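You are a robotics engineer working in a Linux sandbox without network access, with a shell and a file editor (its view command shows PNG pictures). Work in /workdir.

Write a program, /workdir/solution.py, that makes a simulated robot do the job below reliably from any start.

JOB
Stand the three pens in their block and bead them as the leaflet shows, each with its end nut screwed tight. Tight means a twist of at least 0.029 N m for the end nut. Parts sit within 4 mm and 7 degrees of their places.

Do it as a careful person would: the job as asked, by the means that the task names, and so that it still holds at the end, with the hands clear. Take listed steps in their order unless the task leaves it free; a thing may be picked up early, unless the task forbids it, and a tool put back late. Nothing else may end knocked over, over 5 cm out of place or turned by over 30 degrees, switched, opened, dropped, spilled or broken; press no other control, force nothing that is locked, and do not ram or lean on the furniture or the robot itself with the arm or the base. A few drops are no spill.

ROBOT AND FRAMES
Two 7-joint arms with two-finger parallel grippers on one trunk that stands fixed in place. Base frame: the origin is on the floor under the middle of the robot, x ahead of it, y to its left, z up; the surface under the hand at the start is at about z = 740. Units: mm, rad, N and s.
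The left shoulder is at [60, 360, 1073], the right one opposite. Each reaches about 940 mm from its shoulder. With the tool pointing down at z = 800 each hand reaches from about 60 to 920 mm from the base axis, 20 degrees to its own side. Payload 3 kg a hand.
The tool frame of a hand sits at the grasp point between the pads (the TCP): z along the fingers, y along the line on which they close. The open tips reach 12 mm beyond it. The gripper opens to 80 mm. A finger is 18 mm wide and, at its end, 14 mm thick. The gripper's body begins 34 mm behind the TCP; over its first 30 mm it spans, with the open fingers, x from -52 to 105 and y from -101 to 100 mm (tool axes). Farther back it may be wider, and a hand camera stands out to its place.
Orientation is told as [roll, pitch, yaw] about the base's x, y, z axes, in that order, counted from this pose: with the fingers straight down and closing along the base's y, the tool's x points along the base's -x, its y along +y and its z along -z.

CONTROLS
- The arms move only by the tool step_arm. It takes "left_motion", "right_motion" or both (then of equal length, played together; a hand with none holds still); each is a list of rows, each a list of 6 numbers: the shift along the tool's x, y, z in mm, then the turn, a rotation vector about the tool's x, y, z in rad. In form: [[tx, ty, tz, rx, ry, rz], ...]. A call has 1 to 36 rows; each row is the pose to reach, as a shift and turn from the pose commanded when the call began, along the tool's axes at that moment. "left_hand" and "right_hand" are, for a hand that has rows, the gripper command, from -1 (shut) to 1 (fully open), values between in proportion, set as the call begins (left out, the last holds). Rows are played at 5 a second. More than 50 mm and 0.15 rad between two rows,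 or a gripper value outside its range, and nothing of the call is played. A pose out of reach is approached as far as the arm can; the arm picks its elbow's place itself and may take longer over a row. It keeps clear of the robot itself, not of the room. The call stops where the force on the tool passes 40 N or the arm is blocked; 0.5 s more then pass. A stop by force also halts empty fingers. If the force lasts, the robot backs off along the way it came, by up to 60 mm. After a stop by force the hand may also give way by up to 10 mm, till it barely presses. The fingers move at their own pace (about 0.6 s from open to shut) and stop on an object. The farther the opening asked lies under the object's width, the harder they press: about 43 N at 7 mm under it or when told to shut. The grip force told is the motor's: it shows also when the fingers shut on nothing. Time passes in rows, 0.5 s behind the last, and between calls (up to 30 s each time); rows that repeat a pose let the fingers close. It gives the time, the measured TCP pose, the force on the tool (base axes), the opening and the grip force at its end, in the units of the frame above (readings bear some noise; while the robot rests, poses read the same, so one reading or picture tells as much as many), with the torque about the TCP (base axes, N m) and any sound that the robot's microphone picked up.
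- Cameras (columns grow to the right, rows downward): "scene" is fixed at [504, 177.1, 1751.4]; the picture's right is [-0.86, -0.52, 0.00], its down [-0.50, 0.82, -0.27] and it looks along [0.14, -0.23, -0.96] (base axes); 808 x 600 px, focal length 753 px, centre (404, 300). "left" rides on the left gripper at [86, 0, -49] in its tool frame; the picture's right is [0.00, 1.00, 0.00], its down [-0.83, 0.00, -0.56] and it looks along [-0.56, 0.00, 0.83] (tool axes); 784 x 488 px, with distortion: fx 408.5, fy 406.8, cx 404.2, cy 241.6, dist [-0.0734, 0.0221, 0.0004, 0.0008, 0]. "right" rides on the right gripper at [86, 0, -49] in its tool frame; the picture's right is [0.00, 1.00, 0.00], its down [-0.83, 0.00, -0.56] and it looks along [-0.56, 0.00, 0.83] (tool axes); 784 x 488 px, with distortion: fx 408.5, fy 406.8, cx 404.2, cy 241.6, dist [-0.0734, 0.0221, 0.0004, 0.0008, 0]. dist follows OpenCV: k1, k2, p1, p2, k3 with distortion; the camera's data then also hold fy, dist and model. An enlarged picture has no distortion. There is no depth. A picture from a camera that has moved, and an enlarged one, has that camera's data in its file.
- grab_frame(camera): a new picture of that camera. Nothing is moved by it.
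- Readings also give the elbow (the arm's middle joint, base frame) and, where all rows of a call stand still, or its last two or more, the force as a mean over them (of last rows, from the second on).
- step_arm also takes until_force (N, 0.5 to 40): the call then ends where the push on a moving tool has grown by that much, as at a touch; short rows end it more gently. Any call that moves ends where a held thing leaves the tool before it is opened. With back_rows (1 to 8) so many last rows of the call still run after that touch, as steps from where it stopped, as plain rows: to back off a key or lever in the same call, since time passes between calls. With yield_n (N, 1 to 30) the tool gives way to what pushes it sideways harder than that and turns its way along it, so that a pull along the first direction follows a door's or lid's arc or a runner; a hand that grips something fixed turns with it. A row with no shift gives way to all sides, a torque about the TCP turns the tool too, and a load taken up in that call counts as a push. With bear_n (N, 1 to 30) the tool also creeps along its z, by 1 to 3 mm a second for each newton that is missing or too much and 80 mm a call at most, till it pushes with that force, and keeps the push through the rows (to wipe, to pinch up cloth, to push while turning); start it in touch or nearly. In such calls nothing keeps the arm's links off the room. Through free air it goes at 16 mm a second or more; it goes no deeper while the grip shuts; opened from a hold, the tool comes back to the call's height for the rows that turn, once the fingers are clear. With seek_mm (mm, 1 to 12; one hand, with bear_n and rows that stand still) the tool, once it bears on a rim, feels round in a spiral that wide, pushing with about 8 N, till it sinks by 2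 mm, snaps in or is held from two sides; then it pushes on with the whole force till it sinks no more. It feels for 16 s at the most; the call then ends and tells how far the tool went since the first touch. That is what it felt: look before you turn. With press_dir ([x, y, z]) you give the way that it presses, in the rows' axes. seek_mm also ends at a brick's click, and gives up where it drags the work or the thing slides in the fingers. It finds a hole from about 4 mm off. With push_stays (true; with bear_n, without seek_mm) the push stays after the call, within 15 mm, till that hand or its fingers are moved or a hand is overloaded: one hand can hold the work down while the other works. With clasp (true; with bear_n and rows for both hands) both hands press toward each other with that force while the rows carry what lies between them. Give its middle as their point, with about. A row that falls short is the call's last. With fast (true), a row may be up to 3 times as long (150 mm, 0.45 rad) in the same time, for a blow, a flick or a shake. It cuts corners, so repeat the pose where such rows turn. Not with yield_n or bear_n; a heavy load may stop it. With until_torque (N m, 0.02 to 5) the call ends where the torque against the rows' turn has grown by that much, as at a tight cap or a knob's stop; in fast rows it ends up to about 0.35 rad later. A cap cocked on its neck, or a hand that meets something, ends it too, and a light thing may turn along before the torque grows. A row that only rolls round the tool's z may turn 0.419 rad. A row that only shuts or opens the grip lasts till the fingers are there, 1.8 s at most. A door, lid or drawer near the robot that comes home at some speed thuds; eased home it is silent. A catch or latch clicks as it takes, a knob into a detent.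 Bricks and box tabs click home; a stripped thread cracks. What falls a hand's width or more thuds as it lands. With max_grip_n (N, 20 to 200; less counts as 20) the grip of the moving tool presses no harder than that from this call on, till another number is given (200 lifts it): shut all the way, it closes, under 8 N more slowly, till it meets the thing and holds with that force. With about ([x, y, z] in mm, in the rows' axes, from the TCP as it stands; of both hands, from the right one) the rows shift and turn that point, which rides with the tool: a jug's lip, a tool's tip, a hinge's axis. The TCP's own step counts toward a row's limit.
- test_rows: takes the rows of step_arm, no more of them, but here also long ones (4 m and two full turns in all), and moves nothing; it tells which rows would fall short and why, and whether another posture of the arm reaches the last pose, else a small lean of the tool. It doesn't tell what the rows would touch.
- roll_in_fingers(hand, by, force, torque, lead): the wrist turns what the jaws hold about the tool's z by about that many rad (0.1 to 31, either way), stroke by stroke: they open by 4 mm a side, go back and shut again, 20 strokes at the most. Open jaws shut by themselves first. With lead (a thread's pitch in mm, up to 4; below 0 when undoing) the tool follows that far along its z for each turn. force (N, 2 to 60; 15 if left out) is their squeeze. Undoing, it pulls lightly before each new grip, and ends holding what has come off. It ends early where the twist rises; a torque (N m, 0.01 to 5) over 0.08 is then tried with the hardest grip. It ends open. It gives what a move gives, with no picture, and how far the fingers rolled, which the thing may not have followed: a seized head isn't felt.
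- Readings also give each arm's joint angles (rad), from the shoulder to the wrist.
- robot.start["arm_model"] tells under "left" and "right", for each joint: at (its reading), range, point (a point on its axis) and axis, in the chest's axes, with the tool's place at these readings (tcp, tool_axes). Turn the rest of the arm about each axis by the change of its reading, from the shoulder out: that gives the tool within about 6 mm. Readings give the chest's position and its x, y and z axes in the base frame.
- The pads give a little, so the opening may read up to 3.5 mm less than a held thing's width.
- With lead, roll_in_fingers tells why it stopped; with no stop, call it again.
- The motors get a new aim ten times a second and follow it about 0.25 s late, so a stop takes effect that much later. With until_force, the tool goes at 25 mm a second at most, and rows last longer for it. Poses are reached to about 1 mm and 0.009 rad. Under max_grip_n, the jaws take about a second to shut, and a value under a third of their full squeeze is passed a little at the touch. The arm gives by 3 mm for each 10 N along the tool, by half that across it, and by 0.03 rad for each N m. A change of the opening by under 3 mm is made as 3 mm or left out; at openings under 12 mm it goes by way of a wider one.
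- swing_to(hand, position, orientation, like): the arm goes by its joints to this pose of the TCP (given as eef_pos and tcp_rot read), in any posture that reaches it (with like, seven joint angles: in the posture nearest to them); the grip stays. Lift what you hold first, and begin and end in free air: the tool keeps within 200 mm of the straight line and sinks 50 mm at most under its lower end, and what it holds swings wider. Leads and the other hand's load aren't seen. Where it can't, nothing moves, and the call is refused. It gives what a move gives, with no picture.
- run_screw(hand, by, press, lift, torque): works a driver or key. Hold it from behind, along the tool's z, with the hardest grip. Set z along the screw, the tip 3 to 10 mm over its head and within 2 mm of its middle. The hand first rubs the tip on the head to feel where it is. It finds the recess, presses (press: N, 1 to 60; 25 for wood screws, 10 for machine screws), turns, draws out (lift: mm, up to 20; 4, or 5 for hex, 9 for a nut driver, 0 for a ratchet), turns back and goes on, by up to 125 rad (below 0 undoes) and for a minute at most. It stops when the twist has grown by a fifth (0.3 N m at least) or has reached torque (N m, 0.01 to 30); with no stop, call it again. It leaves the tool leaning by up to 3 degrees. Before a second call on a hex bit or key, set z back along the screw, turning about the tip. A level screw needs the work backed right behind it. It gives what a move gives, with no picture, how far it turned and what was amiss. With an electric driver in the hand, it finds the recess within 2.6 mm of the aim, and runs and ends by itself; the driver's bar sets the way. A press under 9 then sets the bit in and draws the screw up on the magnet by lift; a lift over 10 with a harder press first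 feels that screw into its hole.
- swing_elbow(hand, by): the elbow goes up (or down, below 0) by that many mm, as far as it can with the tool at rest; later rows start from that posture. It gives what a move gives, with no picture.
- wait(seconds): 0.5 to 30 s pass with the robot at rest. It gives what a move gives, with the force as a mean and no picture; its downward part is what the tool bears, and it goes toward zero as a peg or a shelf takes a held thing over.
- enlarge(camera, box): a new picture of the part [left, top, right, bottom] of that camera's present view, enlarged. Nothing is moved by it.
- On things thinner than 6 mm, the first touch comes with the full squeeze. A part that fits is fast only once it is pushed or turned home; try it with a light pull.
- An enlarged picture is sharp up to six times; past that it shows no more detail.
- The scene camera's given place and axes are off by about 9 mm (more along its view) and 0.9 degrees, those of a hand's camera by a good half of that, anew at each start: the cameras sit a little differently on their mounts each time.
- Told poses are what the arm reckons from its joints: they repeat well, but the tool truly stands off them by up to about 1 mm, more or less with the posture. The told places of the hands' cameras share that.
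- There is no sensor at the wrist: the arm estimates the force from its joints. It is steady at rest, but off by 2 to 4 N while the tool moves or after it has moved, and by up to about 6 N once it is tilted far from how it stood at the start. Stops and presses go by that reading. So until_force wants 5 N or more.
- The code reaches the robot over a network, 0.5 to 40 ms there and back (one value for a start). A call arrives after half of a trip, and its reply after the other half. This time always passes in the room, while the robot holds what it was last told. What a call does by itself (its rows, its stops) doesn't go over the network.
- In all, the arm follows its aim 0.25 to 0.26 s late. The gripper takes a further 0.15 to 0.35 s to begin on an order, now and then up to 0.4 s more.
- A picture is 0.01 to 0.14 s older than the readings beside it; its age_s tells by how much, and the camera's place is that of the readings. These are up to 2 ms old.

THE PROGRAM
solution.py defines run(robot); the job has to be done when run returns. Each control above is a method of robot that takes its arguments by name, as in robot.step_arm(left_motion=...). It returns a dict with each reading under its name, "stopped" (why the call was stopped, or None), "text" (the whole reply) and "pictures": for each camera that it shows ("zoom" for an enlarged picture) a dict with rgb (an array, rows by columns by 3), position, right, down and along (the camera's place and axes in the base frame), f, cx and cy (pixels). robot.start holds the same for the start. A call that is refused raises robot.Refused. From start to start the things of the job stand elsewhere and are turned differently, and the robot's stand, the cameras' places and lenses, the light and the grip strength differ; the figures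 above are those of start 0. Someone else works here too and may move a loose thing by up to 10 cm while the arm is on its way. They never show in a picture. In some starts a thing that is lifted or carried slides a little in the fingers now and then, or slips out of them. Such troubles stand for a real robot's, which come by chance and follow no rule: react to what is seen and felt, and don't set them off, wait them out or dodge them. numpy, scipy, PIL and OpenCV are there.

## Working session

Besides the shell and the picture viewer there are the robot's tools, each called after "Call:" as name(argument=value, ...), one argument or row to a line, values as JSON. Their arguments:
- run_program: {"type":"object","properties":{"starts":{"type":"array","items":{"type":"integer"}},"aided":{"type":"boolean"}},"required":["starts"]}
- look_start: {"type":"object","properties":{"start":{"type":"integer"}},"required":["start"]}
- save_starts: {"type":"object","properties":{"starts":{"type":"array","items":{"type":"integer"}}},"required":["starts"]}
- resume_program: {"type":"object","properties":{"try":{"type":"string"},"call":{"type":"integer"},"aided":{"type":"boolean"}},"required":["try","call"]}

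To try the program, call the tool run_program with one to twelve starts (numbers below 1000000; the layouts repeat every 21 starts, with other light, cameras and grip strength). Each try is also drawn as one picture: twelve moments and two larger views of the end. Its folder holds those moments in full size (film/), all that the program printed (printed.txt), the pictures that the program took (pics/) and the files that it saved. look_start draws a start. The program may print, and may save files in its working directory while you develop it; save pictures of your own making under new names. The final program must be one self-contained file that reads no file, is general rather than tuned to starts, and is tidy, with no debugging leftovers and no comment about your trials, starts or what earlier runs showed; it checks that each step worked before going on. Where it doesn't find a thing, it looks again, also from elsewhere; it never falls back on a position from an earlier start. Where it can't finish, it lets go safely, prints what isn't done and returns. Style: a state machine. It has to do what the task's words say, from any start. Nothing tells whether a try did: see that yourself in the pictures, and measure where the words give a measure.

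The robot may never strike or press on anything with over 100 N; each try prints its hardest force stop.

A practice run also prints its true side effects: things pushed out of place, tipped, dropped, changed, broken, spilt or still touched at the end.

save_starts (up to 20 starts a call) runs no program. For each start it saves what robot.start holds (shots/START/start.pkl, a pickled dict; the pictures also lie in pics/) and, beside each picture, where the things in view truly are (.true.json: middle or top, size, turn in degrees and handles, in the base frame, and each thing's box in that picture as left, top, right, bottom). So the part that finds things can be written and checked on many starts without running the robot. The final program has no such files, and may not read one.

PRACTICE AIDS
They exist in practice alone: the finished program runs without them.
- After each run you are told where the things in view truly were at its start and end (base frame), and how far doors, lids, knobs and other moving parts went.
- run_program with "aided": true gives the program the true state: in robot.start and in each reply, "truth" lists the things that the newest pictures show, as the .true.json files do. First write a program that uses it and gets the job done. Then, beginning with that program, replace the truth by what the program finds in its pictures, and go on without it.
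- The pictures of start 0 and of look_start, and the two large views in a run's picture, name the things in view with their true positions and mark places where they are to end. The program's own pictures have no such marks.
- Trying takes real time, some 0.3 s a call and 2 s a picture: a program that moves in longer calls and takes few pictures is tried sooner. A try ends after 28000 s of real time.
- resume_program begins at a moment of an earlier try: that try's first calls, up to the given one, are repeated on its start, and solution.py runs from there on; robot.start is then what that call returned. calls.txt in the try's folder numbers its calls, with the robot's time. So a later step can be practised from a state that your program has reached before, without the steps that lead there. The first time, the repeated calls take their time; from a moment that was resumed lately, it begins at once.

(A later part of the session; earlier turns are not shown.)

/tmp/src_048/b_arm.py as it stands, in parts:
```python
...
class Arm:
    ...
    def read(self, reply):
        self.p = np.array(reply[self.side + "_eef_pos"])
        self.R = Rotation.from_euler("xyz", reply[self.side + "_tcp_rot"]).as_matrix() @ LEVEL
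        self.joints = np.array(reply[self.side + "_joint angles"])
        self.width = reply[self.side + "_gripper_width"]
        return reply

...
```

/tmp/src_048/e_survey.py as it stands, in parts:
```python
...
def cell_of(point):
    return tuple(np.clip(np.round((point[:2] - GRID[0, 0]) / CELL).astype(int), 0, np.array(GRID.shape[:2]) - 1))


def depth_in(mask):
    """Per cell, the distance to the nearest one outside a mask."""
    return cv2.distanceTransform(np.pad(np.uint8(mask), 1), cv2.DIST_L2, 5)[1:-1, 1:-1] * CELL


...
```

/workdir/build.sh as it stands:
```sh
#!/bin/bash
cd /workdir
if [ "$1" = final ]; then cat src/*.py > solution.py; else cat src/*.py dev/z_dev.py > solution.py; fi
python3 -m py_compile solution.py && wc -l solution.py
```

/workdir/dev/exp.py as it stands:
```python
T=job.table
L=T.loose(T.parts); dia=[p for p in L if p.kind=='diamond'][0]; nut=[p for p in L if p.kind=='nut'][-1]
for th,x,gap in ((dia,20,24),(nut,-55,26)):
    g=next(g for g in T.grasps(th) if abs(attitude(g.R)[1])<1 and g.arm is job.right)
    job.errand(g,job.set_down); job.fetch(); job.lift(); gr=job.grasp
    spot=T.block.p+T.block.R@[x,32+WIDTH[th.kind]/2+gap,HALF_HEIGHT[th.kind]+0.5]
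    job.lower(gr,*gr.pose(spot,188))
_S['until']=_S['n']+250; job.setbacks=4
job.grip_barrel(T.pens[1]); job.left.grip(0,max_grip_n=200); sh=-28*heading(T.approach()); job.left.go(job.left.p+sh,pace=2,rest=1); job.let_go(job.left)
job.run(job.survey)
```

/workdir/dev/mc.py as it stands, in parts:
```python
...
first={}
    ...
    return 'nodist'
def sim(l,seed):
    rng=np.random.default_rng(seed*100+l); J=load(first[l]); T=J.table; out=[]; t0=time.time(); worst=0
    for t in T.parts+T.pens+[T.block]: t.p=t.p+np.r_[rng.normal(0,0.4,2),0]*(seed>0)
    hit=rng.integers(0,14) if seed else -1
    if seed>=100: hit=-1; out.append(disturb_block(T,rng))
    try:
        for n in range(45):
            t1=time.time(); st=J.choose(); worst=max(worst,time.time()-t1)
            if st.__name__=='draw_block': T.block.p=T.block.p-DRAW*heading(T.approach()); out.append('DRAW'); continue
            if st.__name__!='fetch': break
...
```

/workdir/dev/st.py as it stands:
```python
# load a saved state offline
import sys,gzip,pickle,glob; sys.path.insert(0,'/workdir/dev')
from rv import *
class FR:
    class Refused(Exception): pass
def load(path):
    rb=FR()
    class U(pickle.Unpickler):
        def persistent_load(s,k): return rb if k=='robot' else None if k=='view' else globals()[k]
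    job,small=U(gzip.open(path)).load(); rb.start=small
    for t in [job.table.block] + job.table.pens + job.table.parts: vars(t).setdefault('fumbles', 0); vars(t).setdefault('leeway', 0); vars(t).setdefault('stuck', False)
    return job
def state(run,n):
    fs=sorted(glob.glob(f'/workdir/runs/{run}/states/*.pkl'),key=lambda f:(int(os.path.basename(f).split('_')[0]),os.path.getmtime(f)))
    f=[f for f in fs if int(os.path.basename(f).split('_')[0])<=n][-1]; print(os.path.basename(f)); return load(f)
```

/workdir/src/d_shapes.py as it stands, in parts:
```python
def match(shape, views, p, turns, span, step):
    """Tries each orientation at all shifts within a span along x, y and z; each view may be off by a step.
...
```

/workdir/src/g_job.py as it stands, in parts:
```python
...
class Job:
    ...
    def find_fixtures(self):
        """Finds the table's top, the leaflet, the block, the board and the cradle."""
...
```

```bash
cd /workdir; python3 - <<'E'
s=open('dev/mc.py').read()
s=s.replace("def sim(l,seed):\n","""def refresh(J,l):
    import re
    T=J.table; d=os.path.dirname(os.path.dirname(first[l])); r=Run(os.path.basename(d))
    n=next(int(m[1]) for x in open(d+'/dev_log.txt') if (m:=re.match(r'\\[(\\d+) \\d+s\\] find_fixtures',x)))
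    J.overview=r.at(n,6)
    for v in J.overview: v.arm=J.left if v.arm.side=='left' else J.right
    keep=[(t,t.p,t.R) for t in (T.block,T.board,T.cradle)]; old=len(T.leaflet); J.find_fixtures()
    for t,p,R in keep: t.p,t.R=p,R
    dp=depth_in(T.free)
    return 'leaf %d>%d free %.0f'%(old,len(T.leaflet),min(dp[cell_of(t.anchor)] for t in T.parts+T.pens+[T.block]))
def sim(l,seed):
""").replace("worst=0\n","worst=0; out.append(refresh(J,l))\n",1)
open('dev/mc.py','w').write(s)
E
(python3 dev/mc.py 0 0 1 2 3 4 5 6 7 8 9 > /tmp/m1.txt 2>&1 &  python3 dev/mc.py 0 10 11 12 13 14 15 16 17 18 19 20 > /tmp/m2.txt 2>&1; wait); cat /tmp/m1.txt /tmp/m2.txt | sed -E 's/T\[[^]]*\]\/[0-9]+ //g' | cut -c1-230
```

```text
ok  0 0 leaf 619>646 free 52 mv:green_ro.r.0 mv:steel_nu.r.20 BLOCK>[648.  50.]/16 lee 0 54s worst 5s
ok  1 0 leaf 351>556 free 66 mv:white_di.l.0 mv:steel_nu.r.90 mv:steel_nu.r.20 BLOCK>[648.  26.]/0 lee 0 60s worst 5s
ok  2 0 leaf 664>672 free 60 mv:white_di.r.0 mv:green_ro.r.0 mv:steel_nu.r.20 BLOCK>[684.  38.]/8 mv:yellow_r.r.0 lee 0 66s worst 6s
ok  3 0 leaf 648>663 free 56 mv:steel_nu.r.90 mv:steel_nu.r.20 BLOCK>[612. -10.]/8 lee 0 36s worst 4s
ok  4 0 leaf 486>525 free 42 mv:yellow_r.l.0 mv:steel_nu.r.90 mv:steel_nu.r.20 mv:steel_nu.r.90 mv:steel_nu.r.20 BLOCK>[648. -46.]/-0 lee 0 37s worst 2s
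ok  5 0 leaf 265>676 free 40 mv:red_diam.l.0 mv:yellow_r.l.0 mv:steel_nu.r.20 BLOCK>[648.  50.]/8 lee 0 32s worst 2s
ok  6 0 leaf 341>649 free 52 mv:red_diam.l.0 mv:white_di.r.0 mv:yellow_r.r.0 BLOCK>[648.  26.]/8 lee 0 32s worst 3s
ok  7 0 leaf 477>623 free 36 mv:red_diam.r.0 mv:white_di.l.0 mv:yellow_r.l.0 mv:steel_nu.r.20 BLOCK>[636.  38.]/-8 mv:green_ro.l.0 lee 0 37s worst 3s
ok  8 0 leaf 288>527 free 66 mv:steel_nu.r.90 mv:steel_nu.r.20 BLOCK>[624.  26.]/-8 lee 0 30s worst 3s
ok  9 0 leaf 360>676 free 42 mv:red_diam.r.0 mv:yellow_r.l.0 mv:white_di.r.0 mv:steel_nu.r.20 mv:steel_nu.r.90 mv:steel_nu.r.20 BLOCK>[672.  38.]/8 mv:green_ro.l.0 lee 0 44s worst 3s
ok  10 0 leaf 563>646 free 58 mv:white_ro.r.0 mv:red_diam.l.0 mv:steel_nu.r.90 mv:steel_nu.r.20 BLOCK>[612.  50.]/8 lee 0 62s worst 4s
ok  11 0 leaf 345>548 free 76 BLOCK>[648.  26.]/8 lee 0 46s worst 4s
ok  12 0 leaf 466>662 free 48 mv:yellow_r.r.0 mv:steel_nu.r.20 BLOCK>[684.  26.]/8 lee 0 51s worst 4s
ok  13 0 leaf 416>568 free 34 mv:white_di.r.0 BLOCK>[ 672. -106.]/8 mv:green_ro.r.73 mv:green_ro.r.18 mv:purple_b.r.0 lee 0 76s worst 11s
ok  14 0 leaf 409>437 free 52 mv:blue_bar.r.20 mv:red_diam.r.0 BLOCK>[660.  50.]/8 lee 0 52s worst 5s
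ok  15 0 leaf 648>656 free 48 mv:white_di.l.0 mv:green_ro.l.0 mv:steel_nu.r.90 mv:steel_nu.r.20 BLOCK>[684.  38.]/8 lee 0 45s worst 4s
ok  16 0 leaf 339>645 free 51 BLOCK>[636.  50.]/-8 lee 0 26s worst 3s
ok  17 0 leaf 349>673 free 36 mv:red_diam.l.0 mv:green_ro.l.0 mv:steel_nu.r.90 mv:steel_nu.r.20 BLOCK>[660.  50.]/8 mv:yellow_r.l.0 lee 0 36s worst 2s
ok  18 0 leaf 614>655 free 64 mv:red_diam.l.0 mv:yellow_r.l.0 mv:steel_nu.r.90 mv:steel_nu.r.20 BLOCK>[624.  50.]/-8 lee 0 38s worst 3s
ok  19 0 leaf 315>572 free 40 mv:white_ro.r.14 mv:white_di.l.0 BLOCK>[624.  26.]/8 lee 0 29s worst 2s
ok  20 0 leaf 306>630 free 46 mv:red_diam.r.0 mv:pink_dia.r.52 mv:pink_dia.r.0 BLOCK>[648.  50.]/8 lee 0 34s worst 3s
```

```bash
cd /workdir; rm -f dev/resume.txt; ./build.sh; python3 -m pyflakes solution.py 2>/dev/null | head; grep -n "resume" dev/z_dev.py | head -5
```

```text
2063 solution.py
90:def _resume(robot, path):
107:            w = open('/workdir/dev/resume.txt').read().split() + ['0']
108:            job, state = _resume(robot, w[0])
```

Call:
run_program(
  starts=[136,137,138,139,140,141,142,143,144,145,146,147],
  aided=true,
)

```text
start 136: the program ran to its end; ended at 1479 s after 1011 calls; force stops 0; side effects: none; picture: runs/057_start136/film.png
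truly, at the start (base frame, mm): pen block middle [703.0, 148.0, 763.0], turned -1.0 degrees; pink pen middle [721.0, 377.0, 759.0], turned -81.0 degrees; white round bead middle [608.0, -182.0, 750.0], turned -77.0 degrees; red diamond bead middle [598.0, 60.0, 750.0], turned 143.0 degrees; yellow round bead middle [694.0, 75.0, 750.0], turned -117.0 degrees; teal pen middle [730.0, 327.0, 759.0], turned -81.0 degrees; blue barrel bead middle [817.0, -204.0, 758.0], turned -86.0 degrees; white diamond bead middle [716.0, -21.0, 758.0], turned 35.0 degrees; green round bead middle [742.0, 250.0, 750.0], turned 14.0 degrees; black pen middle [713.0, 426.0, 759.0], turned -81.0 degrees; orange round bead middle [736.0, -308.0, 750.0], turned 74.0 degrees; purple barrel bead middle [815.0, 45.0, 750.0], turned -117.0 degrees; pink diamond bead middle [621.0, -103.0, 750.0], turned -77.0 degrees; end nut middle [742.0, -136.0, 756.0], turned -89.0 degrees; end nut middle [740.0, -88.0, 756.0], turned -89.0 degrees; end nut middle [843.0, -178.0, 747.0], turned 85.0 degrees
truly, at the end (base frame, mm): pen block middle [615.0, 50.0, 763.0], turned -82.0 degrees; pink pen middle [605.0, 120.0, 822.0], turned -94.0 degrees; white round bead middle [605.0, 121.0, 840.0], turned -45.0 degrees; red diamond bead middle [605.0, 121.0, 860.0], turned 71.0 degrees; yellow round bead middle [605.0, 121.0, 880.0], turned 22.0 degrees; teal pen middle [616.0, 50.0, 822.0], turned -69.0 degrees; blue barrel bead middle [616.0, 50.0, 840.0], turned -48.0 degrees; white diamond bead middle [617.0, 51.0, 860.0], turned -108.0 degrees; green round bead middle [618.0, 51.0, 880.0], turned -5.0 degrees; black pen middle [624.0, -19.0, 822.0], turned -94.0 degrees; orange round bead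 middle [623.0, -19.0, 840.0], turned 102.0 degrees; purple barrel bead middle [623.0, -19.0, 860.0], turned -93.0 degrees; pink diamond bead middle [623.0, -18.0, 880.0], turned -124.0 degrees; end nut middle [606.0, 121.0, 898.0], turned -96.0 degrees; end nut middle [622.0, -18.0, 898.0], turned -68.0 degrees; end nut middle [618.0, 51.0, 898.0], turned 117.0 degrees
The black pen stands.
The teal pen stands.
The pink pen stands.
The white round bead is on the pink pen.
The blue barrel bead is on the teal pen.
The orange round bead is on the black pen.
The red diamond bead is on the pink pen.
The white diamond bead is on the teal pen.
The purple barrel bead is on the black pen.
The yellow round bead is on the pink pen.
The green round bead is on the teal pen.
The pink diamond bead is on the black pen.
The steel nut is on the pink pen.
The steel nut is on the teal pen.
The steel nut is on the black pen.
The nut on the black pen is tight.
The nut on the teal pen is tight.
The nut on the pink pen is tight.
The three pens are beaded and their nuts are tight.

start 137: the program ran to its end; ended at 1302 s after 892 calls; force stops 0; side effects: none; picture: runs/057_start137/film.png
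truly, at the start (base frame, mm): pen block middle [640.0, 16.0, 763.0], turned -112.0 degrees; pink pen middle [831.0, 250.0, 759.0], turned -120.0 degrees; white round bead middle [664.0, -304.0, 750.0], turned -23.0 degrees; red diamond bead middle [746.0, -20.0, 750.0], turned -65.0 degrees; yellow round bead middle [756.0, 83.0, 750.0], turned -108.0 degrees; teal pen middle [805.0, 206.0, 759.0], turned -120.0 degrees; blue barrel bead middle [638.0, -419.0, 750.0], turned 54.0 degrees; white diamond bead middle [859.0, -95.0, 750.0], turned 121.0 degrees; green round bead middle [805.0, -37.0, 750.0], turned -97.0 degrees; black pen middle [856.0, 293.0, 759.0], turned -120.0 degrees; orange round bead middle [616.0, -335.0, 750.0], turned -42.0 degrees; purple barrel bead middle [739.0, -151.0, 758.0], turned 38.0 degrees; pink diamond bead middle [747.0, -270.0, 758.0], turned -96.0 degrees; end nut middle [797.0, -275.0, 756.0], turned -96.0 degrees; end nut middle [802.0, -227.0, 756.0], turned -96.0 degrees; end nut middle [842.0, -328.0, 756.0], turned -96.0 degrees
truly, at the end (base frame, mm): pen block middle [649.0, 25.0, 763.0], turned -81.0 degrees; pink pen middle [639.0, 93.0, 822.0], turned -96.0 degrees; white round bead middle [639.0, 93.0, 840.0], turned 17.0 degrees; red diamond bead middle [639.0, 93.0, 860.0], turned -176.0 degrees; yellow round bead middle [640.0, 93.0, 880.0], turned 33.0 degrees; teal pen middle [649.0, 24.0, 822.0], turned -92.0 degrees; blue barrel bead middle [650.0, 24.0, 840.0], turned 84.0 degrees; white diamond bead middle [650.0, 23.0, 860.0], turned 70.0 degrees; green round bead middle [650.0, 23.0, 880.0], turned -35.0 degrees; black pen middle [660.0, -43.0, 822.0], turned -95.0 degrees; orange round bead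 middle [660.0, -42.0, 840.0], turned -18.0 degrees; purple barrel bead middle [661.0, -41.0, 860.0], turned 79.0 degrees; pink diamond bead middle [661.0, -41.0, 880.0], turned -82.0 degrees; end nut middle [650.0, 23.0, 898.0], turned -68.0 degrees; end nut middle [641.0, 93.0, 898.0], turned -89.0 degrees; end nut middle [661.0, -41.0, 898.0], turned -68.0 degrees
The black pen stands.
The teal pen stands.
The pink pen stands.
The white round bead is on the pink pen.
The blue barrel bead is on the teal pen.
The orange round bead is on the black pen.
The red diamond bead is on the pink pen.
The white diamond bead is on the teal pen.
The purple barrel bead is on the black pen.
The yellow round bead is on the pink pen.
The green round bead is on the teal pen.
The pink diamond bead is on the black pen.
The steel nut is on the pink pen.
The steel nut is on the teal pen.
The steel nut is on the black pen.
The nut on the black pen is tight.
The nut on the teal pen is tight.
The nut on the pink pen is tight.
The three pens are beaded and their nuts are tight.

start 138: the program ran to its end; ended at 1353 s after 941 calls; force stops 0; side effects: none; picture: runs/057_start138/film.png
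truly, at the start (base frame, mm): pen block middle [705.0, 110.0, 763.0], turned 120.0 degrees; pink pen middle [759.0, 333.0, 759.0], turned -105.0 degrees; white round bead middle [628.0, -113.0, 750.0], turned 173.0 degrees; red diamond bead middle [817.0, 205.0, 750.0], turned 51.0 degrees; yellow round bead middle [791.0, -46.0, 750.0], turned -95.0 degrees; teal pen middle [745.0, 283.0, 759.0], turned -105.0 degrees; blue barrel bead middle [811.0, -339.0, 750.0], turned -60.0 degrees; white diamond bead middle [592.0, -36.0, 750.0], turned -102.0 degrees; green round bead middle [808.0, -161.0, 758.0], turned -71.0 degrees; black pen middle [772.0, 381.0, 759.0], turned -105.0 degrees; orange round bead middle [624.0, -288.0, 750.0], turned -66.0 degrees; purple barrel bead middle [590.0, 36.0, 750.0], turned 161.0 degrees; pink diamond bead middle [689.0, -221.0, 758.0], turned -91.0 degrees; end nut middle [739.0, -222.0, 756.0], turned -91.0 degrees; end nut middle [741.0, -174.0, 756.0], turned -91.0 degrees; end nut middle [761.0, -269.0, 754.0], turned 34.0 degrees
truly, at the end (base frame, mm): pen block middle [674.0, 48.0, 763.0], turned 98.0 degrees; pink pen middle [685.0, -22.0, 822.0], turned -97.0 degrees; white round bead middle [685.0, -22.0, 840.0], turned 152.0 degrees; red diamond bead middle [685.0, -22.0, 860.0], turned 29.0 degrees; yellow round bead middle [685.0, -22.0, 880.0], turned -89.0 degrees; teal pen middle [674.0, 47.0, 822.0], turned -88.0 degrees; blue barrel bead middle [674.0, 47.0, 840.0], turned -24.0 degrees; white diamond bead middle [675.0, 47.0, 860.0], turned -81.0 degrees; green round bead middle [675.0, 47.0, 880.0], turned -35.0 degrees; black pen middle [664.0, 117.0, 822.0], turned -92.0 degrees; orange round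 bead middle [665.0, 116.0, 840.0], turned -27.0 degrees; purple barrel bead middle [665.0, 117.0, 860.0], turned 141.0 degrees; pink diamond bead middle [665.0, 117.0, 880.0], turned -84.0 degrees; end nut middle [675.0, 47.0, 898.0], turned -71.0 degrees; end nut middle [685.0, -22.0, 898.0], turned -108.0 degrees; end nut middle [664.0, 117.0, 898.0], turned -49.0 degrees
The pink pen stands.
The teal pen stands.
The black pen stands.
The white round bead is on the pink pen.
The blue barrel bead is on the teal pen.
The orange round bead is on the black pen.
The red diamond bead is on the pink pen.
The white diamond bead is on the teal pen.
The purple barrel bead is on the black pen.
The yellow round bead is on the pink pen.
The green round bead is on the teal pen.
The pink diamond bead is on the black pen.
The steel nut is on the pink pen.
The steel nut is on the teal pen.
The steel nut is on the black pen.
The nut on the pink pen is tight.
The nut on the teal pen is tight.
The nut on the black pen is tight.
The three pens are beaded and their nuts are tight.

start 139: the program ran to its end; ended at 1490 s after 1011 calls; force stops 0; side effects: none; picture: runs/057_start139/film.png
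truly, at the start (base frame, mm): pen block middle [752.0, -101.0, 763.0], turned 7.0 degrees; pink pen middle [713.0, 132.0, 759.0], turned -108.0 degrees; white round bead middle [778.0, -462.0, 750.0], turned 108.0 degrees; red diamond bead middle [827.0, 0.0, 750.0], turned 162.0 degrees; yellow round bead middle [594.0, -167.0, 750.0], turned 98.0 degrees; teal pen middle [697.0, 84.0, 759.0], turned -108.0 degrees; blue barrel bead middle [575.0, -348.0, 750.0], turned -149.0 degrees; white diamond bead middle [663.0, -15.0, 750.0], turned 26.0 degrees; green round bead middle [873.0, -147.0, 750.0], turned -41.0 degrees; black pen middle [728.0, 180.0, 759.0], turned -108.0 degrees; orange round bead middle [647.0, -400.0, 750.0], turned -51.0 degrees; purple barrel bead middle [577.0, -110.0, 750.0], turned -130.0 degrees; pink diamond bead middle [729.0, -314.0, 758.0], turned -72.0 degrees; end nut middle [792.0, -306.0, 756.0], turned -95.0 degrees; end nut middle [797.0, -258.0, 756.0], turned -95.0 degrees; end nut middle [838.0, -358.0, 756.0], turned -95.0 degrees
truly, at the end (base frame, mm): pen block middle [671.0, -104.0, 763.0], turned -82.0 degrees; pink pen middle [662.0, -36.0, 822.0], turned -95.0 degrees; white round bead middle [663.0, -36.0, 840.0], turned 148.0 degrees; red diamond bead middle [663.0, -36.0, 860.0], turned -174.0 degrees; yellow round bead middle [663.0, -37.0, 880.0], turned 109.0 degrees; teal pen middle [672.0, -105.0, 822.0], turned -97.0 degrees; blue barrel bead middle [672.0, -105.0, 840.0], turned -103.0 degrees; white diamond bead middle [672.0, -106.0, 860.0], turned 23.0 degrees; green round bead middle [672.0, -107.0, 880.0], turned -105.0 degrees; black pen middle [683.0, -173.0, 822.0], turned -97.0 degrees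; orange round bead middle [684.0, -173.0, 840.0], turned -30.0 degrees; purple barrel bead middle [685.0, -173.0, 860.0], turned -127.0 degrees; pink diamond bead middle [686.0, -173.0, 880.0], turned -118.0 degrees; end nut middle [672.0, -107.0, 898.0], turned -71.0 degrees; end nut middle [663.0, -37.0, 898.0], turned -102.0 degrees; end nut middle [686.0, -172.0, 898.0], turned -75.0 degrees
The black pen stands.
The teal pen stands.
The pink pen stands.
The white round bead is on the pink pen.
The blue barrel bead is on the teal pen.
The orange round bead is on the black pen.
The red diamond bead is on the pink pen.
The white diamond bead is on the teal pen.
The purple barrel bead is on the black pen.
The yellow round bead is on the pink pen.
The green round bead is on the teal pen.
The pink diamond bead is on the black pen.
The steel nut is on the pink pen.
The steel nut is on the teal pen.
The steel nut is on the black pen.
The nut on the black pen is tight.
The nut on the teal pen is tight.
The nut on the pink pen is tight.
The three pens are beaded and their nuts are tight.

start 140: the program ran to its end; ended at 1382 s after 930 calls; force stops 0; side effects: none; picture: runs/057_start140/film.png
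truly, at the start (base frame, mm): pen block middle [741.0, 1.0, 763.0], turned 3.0 degrees; pink pen middle [811.0, 259.0, 759.0], turned -66.0 degrees; white round bead middle [715.0, -365.0, 750.0], turned -31.0 degrees; red diamond bead middle [687.0, -68.0, 750.0], turned 140.0 degrees; yellow round bead middle [637.0, -101.0, 750.0], turned 151.0 degrees; teal pen middle [832.0, 212.0, 759.0], turned -66.0 degrees; blue barrel bead middle [793.0, -286.0, 749.0], turned -174.0 degrees; white diamond bead middle [689.0, -132.0, 750.0], turned 170.0 degrees; green round bead middle [808.0, 81.0, 750.0], turned -87.0 degrees; black pen middle [791.0, 305.0, 759.0], turned -66.0 degrees; orange round bead middle [795.0, -335.0, 750.0], turned -57.0 degrees; purple barrel bead middle [737.0, -148.0, 758.0], turned -108.0 degrees; pink diamond bead middle [762.0, -197.0, 758.0], turned -82.0 degrees; end nut middle [811.0, -191.0, 756.0], turned -82.0 degrees; end nut middle [805.0, -143.0, 756.0], turned -82.0 degrees; end nut middle [867.0, -232.0, 756.0], turned -82.0 degrees
truly, at the end (base frame, mm): pen block middle [660.0, 51.0, 763.0], turned -81.0 degrees; pink pen middle [648.0, 119.0, 822.0], turned -92.0 degrees; red diamond bead middle [647.0, 118.0, 860.0], turned 135.0 degrees; yellow round bead middle [647.0, 118.0, 880.0], turned 147.0 degrees; teal pen middle [659.0, 50.0, 822.0], turned -72.0 degrees; blue barrel bead middle [659.0, 49.0, 840.0], turned -89.0 degrees; white diamond bead middle [658.0, 49.0, 860.0], turned 107.0 degrees; green round bead middle [658.0, 49.0, 880.0], turned 159.0 degrees; black pen middle [671.0, -19.0, 822.0], turned -93.0 degrees; orange round bead middle [671.0, -20.0, 840.0], turned -24.0 degrees; purple barrel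 bead middle [670.0, -20.0, 860.0], turned -62.0 degrees; pink diamond bead middle [670.0, -20.0, 880.0], turned -66.0 degrees; end nut middle [658.0, 49.0, 898.0], turned -64.0 degrees; end nut middle [647.0, 117.0, 898.0], turned -91.0 degrees; end nut middle [671.0, -20.0, 898.0], turned -70.0 degrees
The black pen stands.
The teal pen stands.
The pink pen stands.
The white round bead is on the pink pen.
The blue barrel bead is on the teal pen.
The orange round bead is on the black pen.
The red diamond bead is on the pink pen.
The white diamond bead is on the teal pen.
The purple barrel bead is on the black pen.
The yellow round bead is on the pink pen.
The green round bead is on the teal pen.
The pink diamond bead is on the black pen.
The steel nut is on the pink pen.
The steel nut is on the teal pen.
The steel nut is on the black pen.
The nut on the black pen is tight.
The nut on the teal pen is tight.
The nut on the pink pen is tight.
The three pens are beaded and their nuts are tight.

start 141: the program ran to its end; ended at 1488 s after 1013 calls; force stops 0; side effects: none; picture: runs/057_start141/film.png
truly, at the start (base frame, mm): pen block middle [766.0, 177.0, 763.0], turned -2.0 degrees; pink pen middle [733.0, 356.0, 759.0], turned -94.0 degrees; white round bead middle [705.0, -211.0, 758.0], turned -77.0 degrees; red diamond bead middle [612.0, -13.0, 750.0], turned -128.0 degrees; yellow round bead middle [589.0, -120.0, 750.0], turned 29.0 degrees; teal pen middle [729.0, 304.0, 759.0], turned -94.0 degrees; blue barrel bead middle [617.0, -290.0, 750.0], turned 174.0 degrees; white diamond bead middle [813.0, 54.0, 750.0], turned 157.0 degrees; green round bead middle [685.0, 49.0, 750.0], turned 174.0 degrees; black pen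 middle [737.0, 405.0, 759.0], turned -94.0 degrees; orange round bead middle [724.0, -359.0, 750.0], turned 165.0 degrees; purple barrel bead middle [609.0, 148.0, 750.0], turned -34.0 degrees; pink diamond bead middle [621.0, -199.0, 750.0], turned -64.0 degrees; end nut middle [743.0, -218.0, 756.0], turned -90.0 degrees; end nut middle [750.0, -163.0, 754.0], turned -139.0 degrees; end nut middle [794.0, -265.0, 756.0], turned -90.0 degrees
truly, at the end (base frame, mm): pen block middle [684.0, 37.0, 763.0], turned -82.0 degrees; pink pen middle [676.0, 107.0, 822.0], turned -73.0 degrees; red diamond bead middle [678.0, 107.0, 860.0], turned -106.0 degrees; teal pen middle [685.0, 36.0, 822.0], turned -72.0 degrees; blue barrel bead middle [685.0, 36.0, 840.0], turned -154.0 degrees; white diamond bead middle [686.0, 36.0, 860.0], turned 176.0 degrees; green round bead middle [686.0, 35.0, 880.0], turned 102.0 degrees; black pen middle [696.0, -32.0, 822.0], turned -94.0 degrees; orange round bead middle [696.0, -32.0, 840.0], turned -165.0 degrees; purple barrel bead middle [697.0, -32.0, 860.0], turned -23.0 degrees; pink diamond bead middle [697.0, -32.0, 880.0], turned -55.0 degrees; end nut middle [686.0, 35.0, 898.0], turned -66.0 degrees; end nut middle [679.0, 106.0, 898.0], turned -131.0 degrees; end nut middle [697.0, -32.0, 898.0], turned -54.0 degrees; pen rest middle [705.0, 356.0, 749.0], turned -4.0 degrees; handle ring middle [740.0, -730.0, 790.0], turned -70.0 degrees
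The black pen stands.
The teal pen stands.
The pink pen stands.
The white round bead is on the pink pen.
The blue barrel bead is on the teal pen.
The orange round bead is on the black pen.
The red diamond bead is on the pink pen.
The white diamond bead is on the teal pen.
The purple barrel bead is on the black pen.
The yellow round bead is on the pink pen.
The green round bead is on the teal pen.
The pink diamond bead is on the black pen.
The steel nut is on the pink pen.
The steel nut is on the teal pen.
The steel nut is on the black pen.
The nut on the black pen is tight.
The nut on the teal pen is tight.
The nut on the pink pen is tight.
The three pens are beaded and their nuts are tight.

start 142: the program ran to its end; ended at 1345 s after 921 calls; force stops 0; side effects: none; picture: runs/057_start142/film.png
truly, at the start (base frame, mm): pen block middle [655.0, 93.0, 763.0], turned 83.0 degrees; pink pen middle [839.0, 296.0, 759.0], turned -117.0 degrees; white round bead middle [698.0, -264.0, 758.0], turned 58.0 degrees; red diamond bead middle [731.0, 12.0, 750.0], turned -133.0 degrees; yellow round bead middle [795.0, 29.0, 750.0], turned 72.0 degrees; teal pen middle [816.0, 250.0, 759.0], turned -117.0 degrees; blue barrel bead middle [812.0, -328.0, 750.0], turned 35.0 degrees; white diamond bead middle [691.0, -72.0, 750.0], turned 26.0 degrees; green round bead middle [642.0, -104.0, 750.0], turned -50.0 degrees; black pen middle [861.0, 341.0, 759.0], turned -117.0 degrees; orange round bead middle [871.0, -279.0, 750.0], turned -44.0 degrees; purple barrel bead middle [743.0, 71.0, 750.0], turned -170.0 degrees; pink diamond bead middle [601.0, -223.0, 750.0], turned -168.0 degrees; end nut middle [730.0, -219.0, 756.0], turned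 -90.0 degrees; end nut middle [730.0, -171.0, 756.0], turned -90.0 degrees; end nut middle [780.0, -267.0, 756.0], turned -90.0 degrees
truly, at the end (base frame, mm): pen block middle [637.0, 51.0, 763.0], turned 82.0 degrees; pink pen middle [629.0, -19.0, 822.0], turned -109.0 degrees; white round bead middle [630.0, -19.0, 840.0], turned 74.0 degrees; red diamond bead middle [630.0, -19.0, 860.0], turned -3.0 degrees; yellow round bead middle [630.0, -19.0, 880.0], turned 125.0 degrees; teal pen middle [637.0, 50.0, 822.0], turned -86.0 degrees; blue barrel bead middle [638.0, 49.0, 840.0], turned 101.0 degrees; white diamond bead middle [638.0, 49.0, 860.0], turned -58.0 degrees; green round bead middle [638.0, 49.0, 880.0], turned -118.0 degrees; black pen middle [647.0, 119.0, 822.0], turned -109.0 degrees; orange round bead middle [647.0, 118.0, 840.0], turned -51.0 degrees; purple barrel bead middle [648.0, 118.0, 860.0], turned -28.0 degrees; pink diamond bead middle [648.0, 117.0, 880.0], turned -145.0 degrees; end nut middle [638.0, 49.0, 898.0], turned -67.0 degrees; end nut middle [631.0, -19.0, 898.0], turned -107.0 degrees; end nut middle [648.0, 117.0, 898.0], turned -45.0 degrees
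The pink pen stands.
The teal pen stands.
The black pen stands.
The white round bead is on the pink pen.
The blue barrel bead is on the teal pen.
The orange round bead is on the black pen.
The red diamond bead is on the pink pen.
The white diamond bead is on the teal pen.
The purple barrel bead is on the black pen.
The yellow round bead is on the pink pen.
The green round bead is on the teal pen.
The pink diamond bead is on the black pen.
The steel nut is on the pink pen.
The steel nut is on the teal pen.
The steel nut is on the black pen.
The nut on the pink pen is tight.
The nut on the teal pen is tight.
The nut on the black pen is tight.
The three pens are beaded and their nuts are tight.

start 143: the program ran to its end; ended at 1675 s after 1199 calls; force stops 0; side effects: none; picture: runs/057_start143/film.png
truly, at the start (base frame, mm): pen block middle [740.0, 110.0, 763.0], turned -90.0 degrees; pink pen middle [856.0, 386.0, 759.0], turned -97.0 degrees; white round bead middle [604.0, -207.0, 750.0], turned -80.0 degrees; red diamond bead middle [653.0, 6.0, 750.0], turned 27.0 degrees; yellow round bead middle [576.0, 20.0, 750.0], turned 150.0 degrees; teal pen middle [850.0, 335.0, 759.0], turned -97.0 degrees; blue barrel bead middle [851.0, -242.0, 750.0], turned -22.0 degrees; white diamond bead middle [806.0, 116.0, 750.0], turned 118.0 degrees; green round bead middle [636.0, 143.0, 750.0], turned 157.0 degrees; black pen middle [861.0, 436.0, 759.0], turned -97.0 degrees; orange round bead middle [721.0, -248.0, 758.0], turned -19.0 degrees; purple barrel bead middle [676.0, 260.0, 750.0], turned 58.0 degrees; pink diamond bead middle [678.0, -215.0, 758.0], turned 88.0 degrees; end nut middle [725.0, -190.0, 756.0], turned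 -84.0 degrees; end nut middle [720.0, -143.0, 756.0], turned -84.0 degrees; end nut middle [795.0, -223.0, 754.0], turned 140.0 degrees
truly, at the end (base frame, mm): pen block middle [663.0, 50.0, 763.0], turned -83.0 degrees; pink pen middle [653.0, 119.0, 822.0], turned -95.0 degrees; white round bead middle [653.0, 119.0, 840.0], turned -60.0 degrees; red diamond bead middle [652.0, 119.0, 860.0], turned 63.0 degrees; yellow round bead middle [652.0, 118.0, 880.0], turned 141.0 degrees; teal pen middle [664.0, 49.0, 822.0], turned -70.0 degrees; blue barrel bead middle [664.0, 49.0, 840.0], turned 18.0 degrees; white diamond bead middle [665.0, 49.0, 860.0], turned 81.0 degrees; green round bead middle [665.0, 49.0, 880.0], turned -173.0 degrees; black pen middle [670.0, -21.0, 822.0], turned -94.0 degrees; orange round bead middle [669.0, -21.0, 840.0], turned -19.0 degrees; purple barrel bead middle [669.0, -22.0, 860.0], turned 118.0 degrees; pink diamond bead middle [668.0, -22.0, 880.0], turned 28.0 degrees; end nut middle [665.0, 48.0, 898.0], turned -66.0 degrees; end nut middle [651.0, 119.0, 898.0], turned -121.0 degrees; end nut middle [668.0, -23.0, 898.0], turned -16.0 degrees
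Setback in calibrate: the right arm did not get to [ 682. -183. 1020.]: it fell short
Setback in recover: the right arm did not get to [ 679. -184. 1020.]: it fell short
Setback in recover: the right arm did not get to [ 676. -185. 1020.]: it fell short
Setback in recover: the right arm did not get to [ 674. -185. 1020.]: it fell short
Setback in recover: the right arm did not get to [ 672. -187. 1020.]: it fell short
Setback in recover: the right arm did not get to [ 669. -187. 1020.]: it fell short
Setback in recover: the right arm did not get to [ 668. -188. 1020.]: it fell short
Setback in recover: the right arm did not get to [ 681. -184. 1020.]: it fell short
Setback in recover: the right arm did not get to [ 664. -189. 1020.]: it fell short
Setback in recover: the right arm did not get to [ 677. -184. 1020.]: it fell short
Setback in recover: the right arm did not get to [ 675. -185. 1020.]: it fell short
Setback in recover: the right arm did not get to [ 673. -186. 1020.]: it fell short
Setback in recover: the right arm did not get to [ 671. -187. 1020.]: it fell short
Setback in recover: the right arm did not get to [ 669. -187. 1020.]: it fell short
Setback in recover: the right arm did not get to [ 668. -188. 1020.]: it fell short
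Setback in recover: the right arm did not get to [ 667. -187. 1020.]: it fell short
The black pen stands.
The teal pen stands.
The pink pen stands.
The white round bead is on the pink pen.
The blue barrel bead is on the teal pen.
The orange round bead is on the black pen.
The red diamond bead is on the pink pen.
The white diamond bead is on the teal pen.
The purple barrel bead is on the black pen.
The yellow round bead is on the pink pen.
Setback in thread: the green round bead does not go onto the rod
The green round bead is on the teal pen.
The pink diamond bead is on the black pen.
The steel nut is on the pink pen.
The steel nut is on the teal pen.
The steel nut is on the black pen.
The nut on the black pen is tight.
The nut on the teal pen is tight.
The nut on the pink pen is tight.
The three pens are beaded and their nuts are tight.

start 144: the program ran to its end; ended at 1974 s after 1516 calls; force stops 0; side effects: none; picture: runs/057_start144/film.png
truly, at the start (base frame, mm): pen block middle [727.0, 195.0, 763.0], turned -86.0 degrees; pink pen middle [751.0, 451.0, 759.0], turned -82.0 degrees; white round bead middle [663.0, -157.0, 758.0], turned 34.0 degrees; red diamond bead middle [835.0, 25.0, 750.0], turned 168.0 degrees; yellow round bead middle [606.0, 128.0, 750.0], turned 106.0 degrees; teal pen middle [758.0, 400.0, 759.0], turned -82.0 degrees; blue barrel bead middle [785.0, -266.0, 750.0], turned 146.0 degrees; white diamond bead middle [769.0, 49.0, 750.0], turned 11.0 degrees; green round bead middle [857.0, 120.0, 750.0], turned -79.0 degrees; black pen middle [744.0, 501.0, 759.0], turned -82.0 degrees; orange round bead middle [845.0, -129.0, 750.0], turned -80.0 degrees; purple barrel bead middle [816.0, 101.0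, 750.0], turned 78.0 degrees; pink diamond bead middle [614.0, -107.0, 750.0], turned -78.0 degrees; end nut middle [730.0, -119.0, 756.0], turned -90.0 degrees; end nut middle [730.0, -71.0, 756.0], turned -90.0 degrees; end nut middle [797.0, -165.0, 754.0], turned -28.0 degrees
truly, at the end (base frame, mm): pen block middle [624.0, 50.0, 763.0], turned -98.0 degrees; pink pen middle [634.0, 119.0, 822.0], turned -109.0 degrees; white round bead middle [634.0, 119.0, 840.0], turned 90.0 degrees; red diamond bead middle [634.0, 118.0, 860.0], turned -125.0 degrees; yellow round bead middle [635.0, 118.0, 880.0], turned 128.0 degrees; teal pen middle [625.0, 48.0, 822.0], turned -106.0 degrees; blue barrel bead middle [625.0, 48.0, 840.0], turned -178.0 degrees; white diamond bead middle [627.0, 47.0, 860.0], turned 142.0 degrees; green round bead middle [627.0, 47.0, 880.0], turned -93.0 degrees; black pen middle [614.0, -20.0, 822.0], turned -105.0 degrees; orange round bead middle [615.0, -19.0, 840.0], turned -78.0 degrees; purple barrel bead middle [614.0, -20.0, 860.0], turned -17.0 degrees; pink diamond bead middle [614.0, -19.0, 880.0], turned -92.0 degrees; end nut middle [730.0, -119.0, 756.0], turned -90.0 degrees; end nut middle [728.0, -76.0, 759.0], turned -37.0 degrees; end nut middle [747.0, -238.0, 748.0], turned -169.0 degrees
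The black pen stands.
The teal pen stands.
The pink pen stands.
The white round bead is on the pink pen.
The blue barrel bead is on the teal pen.
The orange round bead is on the black pen.
The red diamond bead is on the pink pen.
The white diamond bead is on the teal pen.
The purple barrel bead is on the black pen.
The yellow round bead is on the pink pen.
The green round bead is on the teal pen.
The pink diamond bead is on the black pen.
Setback in thread: the right arm did not get to [730. -72. 935.]: stopped in row 6 (right hand): the held thing left the tool; the commanded pose is now the measured one
Not found: the steel nut
Not found: the steel nut
Not found: the steel nut
Not found: the steel nut
Not found: the steel nut
Not found: the steel nut
Not found: the steel nut
Not found: the steel nut
Not done: the pink pen lacks its steel nut; the teal pen lacks its steel nut; the black pen lacks its steel nut

start 145: the program ran to its end; ended at 1722 s after 1198 calls; force stops 0; side effects: none; picture: runs/057_start145/film.png
truly, at the start (base frame, mm): pen block middle [719.0, 156.0, 763.0], turned -163.0 degrees; pink pen middle [759.0, 332.0, 759.0], turned -99.0 degrees; white round bead middle [604.0, -259.0, 750.0], turned 109.0 degrees; red diamond bead middle [784.0, 57.0, 750.0], turned -130.0 degrees; yellow round bead middle [784.0, -148.0, 758.0], turned 3.0 degrees; teal pen middle [751.0, 281.0, 759.0], turned -99.0 degrees; blue barrel bead middle [839.0, -322.0, 750.0], turned 147.0 degrees; white diamond bead middle [641.0, 20.0, 750.0], turned 61.0 degrees; green round bead middle [714.0, -6.0, 750.0], turned 78.0 degrees; black pen middle [767.0, 381.0, 759.0], turned -99.0 degrees; orange round bead middle [878.0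, -153.0, 750.0], turned 134.0 degrees; purple barrel bead middle [765.0, -55.0, 750.0], turned 6.0 degrees; pink diamond bead middle [582.0, -195.0, 750.0], turned 148.0 degrees; end nut middle [730.0, -219.0, 756.0], turned -90.0 degrees; end nut middle [730.0, -171.0, 756.0], turned -90.0 degrees; end nut middle [780.0, -267.0, 756.0], turned -90.0 degrees
truly, at the end (base frame, mm): pen block middle [624.0, 26.0, 763.0], turned -83.0 degrees; pink pen middle [616.0, 97.0, 822.0], turned -72.0 degrees; white round bead middle [617.0, 97.0, 840.0], turned -133.0 degrees; red diamond bead middle [617.0, 97.0, 860.0], turned -120.0 degrees; yellow round bead middle [617.0, 98.0, 880.0], turned -30.0 degrees; teal pen middle [623.0, 25.0, 822.0], turned -72.0 degrees; blue barrel bead middle [623.0, 25.0, 840.0], turned -179.0 degrees; white diamond bead middle [623.0, 25.0, 860.0], turned -75.0 degrees; green round bead middle [623.0, 24.0, 880.0], turned -66.0 degrees; black pen middle [631.0, -44.0, 822.0], turned -97.0 degrees; orange round bead middle [631.0, -44.0, 840.0], turned -68.0 degrees; purple barrel bead middle [631.0, -44.0, 860.0], turned -108.0 degrees; pink diamond bead middle [630.0, -44.0, 880.0], turned 154.0 degrees; end nut middle [623.0, 24.0, 898.0], turned -67.0 degrees; end nut middle [618.0, 97.0, 898.0], turned -95.0 degrees; end nut middle [630.0, -45.0, 898.0], turned 71.0 degrees
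The black pen stands.
The teal pen stands.
The pink pen stands.
Setback in thread: the white round bead does not go onto the rod
The white round bead is on the pink pen.
The blue barrel bead is on the teal pen.
The orange round bead is on the black pen.
The red diamond bead is on the pink pen.
The white diamond bead is on the teal pen.
The purple barrel bead is on the black pen.
The yellow round bead is on the pink pen.
The green round bead is on the teal pen.
The pink diamond bead is on the black pen.
The steel nut is on the pink pen.
The steel nut is on the teal pen.
Setback in thread: the right arm did not get to [658. -80. 935.]: stopped in row 1 (right hand): the held thing left the tool; the commanded pose is now the measured one
The steel nut is on the black pen.
The nut on the black pen is tight.
The nut on the teal pen is tight.
The nut on the pink pen is tight.
The three pens are beaded and their nuts are tight.

start 146: the program ran to its end; ended at 1879 s after 1285 calls; force stops 0; side effects: none; picture: runs/057_start146/film.png
truly, at the start (base frame, mm): pen block middle [675.0, 125.0, 763.0], turned 142.0 degrees; pink pen middle [831.0, 312.0, 759.0], turned -89.0 degrees; white round bead middle [586.0, -286.0, 750.0], turned -22.0 degrees; red diamond bead middle [646.0, -49.0, 750.0], turned 126.0 degrees; yellow round bead middle [803.0, -134.0, 758.0], turned 69.0 degrees; teal pen middle [833.0, 261.0, 759.0], turned -89.0 degrees; blue barrel bead middle [869.0, -236.0, 750.0], turned 163.0 degrees; white diamond bead middle [711.0, -98.0, 758.0], turned -142.0 degrees; green round bead middle [814.0, -36.0, 750.0], turned -118.0 degrees; black pen middle [830.0, 362.0, 759.0], turned -89.0 degrees; orange round bead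 middle [687.0, -361.0, 750.0], turned -3.0 degrees; purple barrel bead middle [808.0, 77.0, 750.0], turned -59.0 degrees; pink diamond bead middle [641.0, -232.0, 750.0], turned -115.0 degrees; end nut middle [730.0, -219.0, 756.0], turned -90.0 degrees; end nut middle [730.0, -171.0, 756.0], turned -90.0 degrees; end nut middle [780.0, -267.0, 756.0], turned -90.0 degrees
truly, at the end (base frame, mm): pen block middle [648.0, 50.0, 763.0], turned 98.0 degrees; pink pen middle [656.0, -20.0, 822.0], turned -95.0 degrees; white round bead middle [656.0, -21.0, 840.0], turned 6.0 degrees; red diamond bead middle [656.0, -21.0, 860.0], turned 126.0 degrees; yellow round bead middle [655.0, -21.0, 880.0], turned 94.0 degrees; teal pen middle [648.0, 50.0, 822.0], turned -64.0 degrees; blue barrel bead middle [649.0, 50.0, 840.0], turned -141.0 degrees; white diamond bead middle [649.0, 50.0, 860.0], turned 170.0 degrees; green round bead middle [649.0, 50.0, 880.0], turned 149.0 degrees; black pen middle [639.0, 118.0, 822.0], turned -93.0 degrees; orange round bead middle [640.0, 118.0, 840.0], turned 26.0 degrees; purple barrel bead middle [640.0, 117.0, 860.0], turned -22.0 degrees; pink diamond bead middle [641.0, 117.0, 880.0], turned -44.0 degrees; end nut middle [649.0, 50.0, 898.0], turned -62.0 degrees; end nut middle [655.0, -21.0, 898.0], turned -177.0 degrees; end nut middle [641.0, 117.0, 898.0], turned -47.0 degrees
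The pink pen stands.
The teal pen stands.
The black pen stands.
Setback in fetch: the white round bead is not where it was
The white round bead is on the pink pen.
Setback in thread: the blue barrel bead does not go onto the rod
The blue barrel bead is on the teal pen.
The orange round bead is on the black pen.
The red diamond bead is on the pink pen.
The white diamond bead is on the teal pen.
The purple barrel bead is on the black pen.
The yellow round bead is on the pink pen.
The green round bead is on the teal pen.
The pink diamond bead is on the black pen.
Setback in thread: the right arm did not get to [ 723. -156.  935.]: stopped in row 6 (right hand): the held thing left the tool; the commanded pose is now the measured one
The steel nut is on the pink pen.
The steel nut is on the teal pen.
Setback in lift: the steel nut does not sit well in the fingers
The steel nut is on the black pen.
The nut on the pink pen is tight.
The nut on the teal pen is tight.
The nut on the black pen is tight.
The three pens are beaded and their nuts are tight.

start 147: the program ran to its end; ended at 1625 s after 1112 calls; force stops 0; side effects: none; picture: runs/057_start147/film.png
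truly, at the start (base frame, mm): pen block middle [709.0, 71.0, 763.0], turned 20.0 degrees; pink pen middle [728.0, 247.0, 759.0], turned -84.0 degrees; white round bead middle [741.0, -403.0, 750.0], turned 113.0 degrees; red diamond bead middle [597.0, -187.0, 750.0], turned -127.0 degrees; yellow round bead middle [657.0, -129.0, 750.0], turned 132.0 degrees; teal pen middle [734.0, 196.0, 759.0], turned -84.0 degrees; blue barrel bead middle [642.0, -338.0, 750.0], turned -41.0 degrees; white diamond bead middle [592.0, -61.0, 750.0], turned 68.0 degrees; green round bead middle [720.0, -39.0, 750.0], turned 43.0 degrees; black pen middle [723.0, 297.0, 759.0], turned -84.0 degrees; orange round bead middle [913.0, -250.0, 750.0], turned -35.0 degrees; purple barrel bead middle [770.0, -60.0, 750.0], turned -160.0 degrees; pink diamond bead middle [625.0, -281.0, 750.0], turned 180.0 degrees; end nut middle [787.0, -274.0, 756.0], turned -94.0 degrees; end nut middle [791.0, -226.0, 756.0], turned -94.0 degrees; end nut middle [834.0, -341.0, 754.0], turned 91.0 degrees
truly, at the end (base frame, mm): pen block middle [649.0, 50.0, 763.0], turned 106.0 degrees; pink pen middle [670.0, -17.0, 822.0], turned -87.0 degrees; white round bead middle [670.0, -17.0, 840.0], turned 146.0 degrees; red diamond bead middle [671.0, -17.0, 860.0], turned -109.0 degrees; yellow round bead middle [671.0, -17.0, 880.0], turned 103.0 degrees; teal pen middle [650.0, 51.0, 822.0], turned -60.0 degrees; blue barrel bead middle [650.0, 52.0, 840.0], turned 15.0 degrees; white diamond bead middle [651.0, 53.0, 860.0], turned 79.0 degrees; green round bead middle [652.0, 53.0, 880.0], turned -14.0 degrees; black pen middle [630.0, 118.0, 822.0], turned -62.0 degrees; orange round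 bead middle [630.0, 118.0, 840.0], turned -83.0 degrees; purple barrel bead middle [629.0, 117.0, 860.0], turned 106.0 degrees; pink diamond bead middle [629.0, 117.0, 880.0], turned -154.0 degrees; end nut middle [652.0, 53.0, 898.0], turned -53.0 degrees; end nut middle [671.0, -18.0, 898.0], turned -94.0 degrees; end nut middle [629.0, 117.0, 898.0], turned -106.0 degrees
Setback in fetch: the pen block is not where it was
The pink pen stands.
The teal pen stands.
The black pen stands.
The white round bead is on the pink pen.
The blue barrel bead is on the teal pen.
The orange round bead is on the black pen.
The red diamond bead is on the pink pen.
The white diamond bead is on the teal pen.
Setback in lift: the purple barrel bead does not sit well in the fingers
The purple barrel bead is on the black pen.
The yellow round bead is on the pink pen.
The green round bead is on the teal pen.
The pink diamond bead is on the black pen.
The steel nut is on the pink pen.
The steel nut is on the teal pen.
The steel nut is on the black pen.
The nut on the pink pen is tight.
The nut on the teal pen is tight.
The nut on the black pen is tight.
The three pens are beaded and their nuts are tight.
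```

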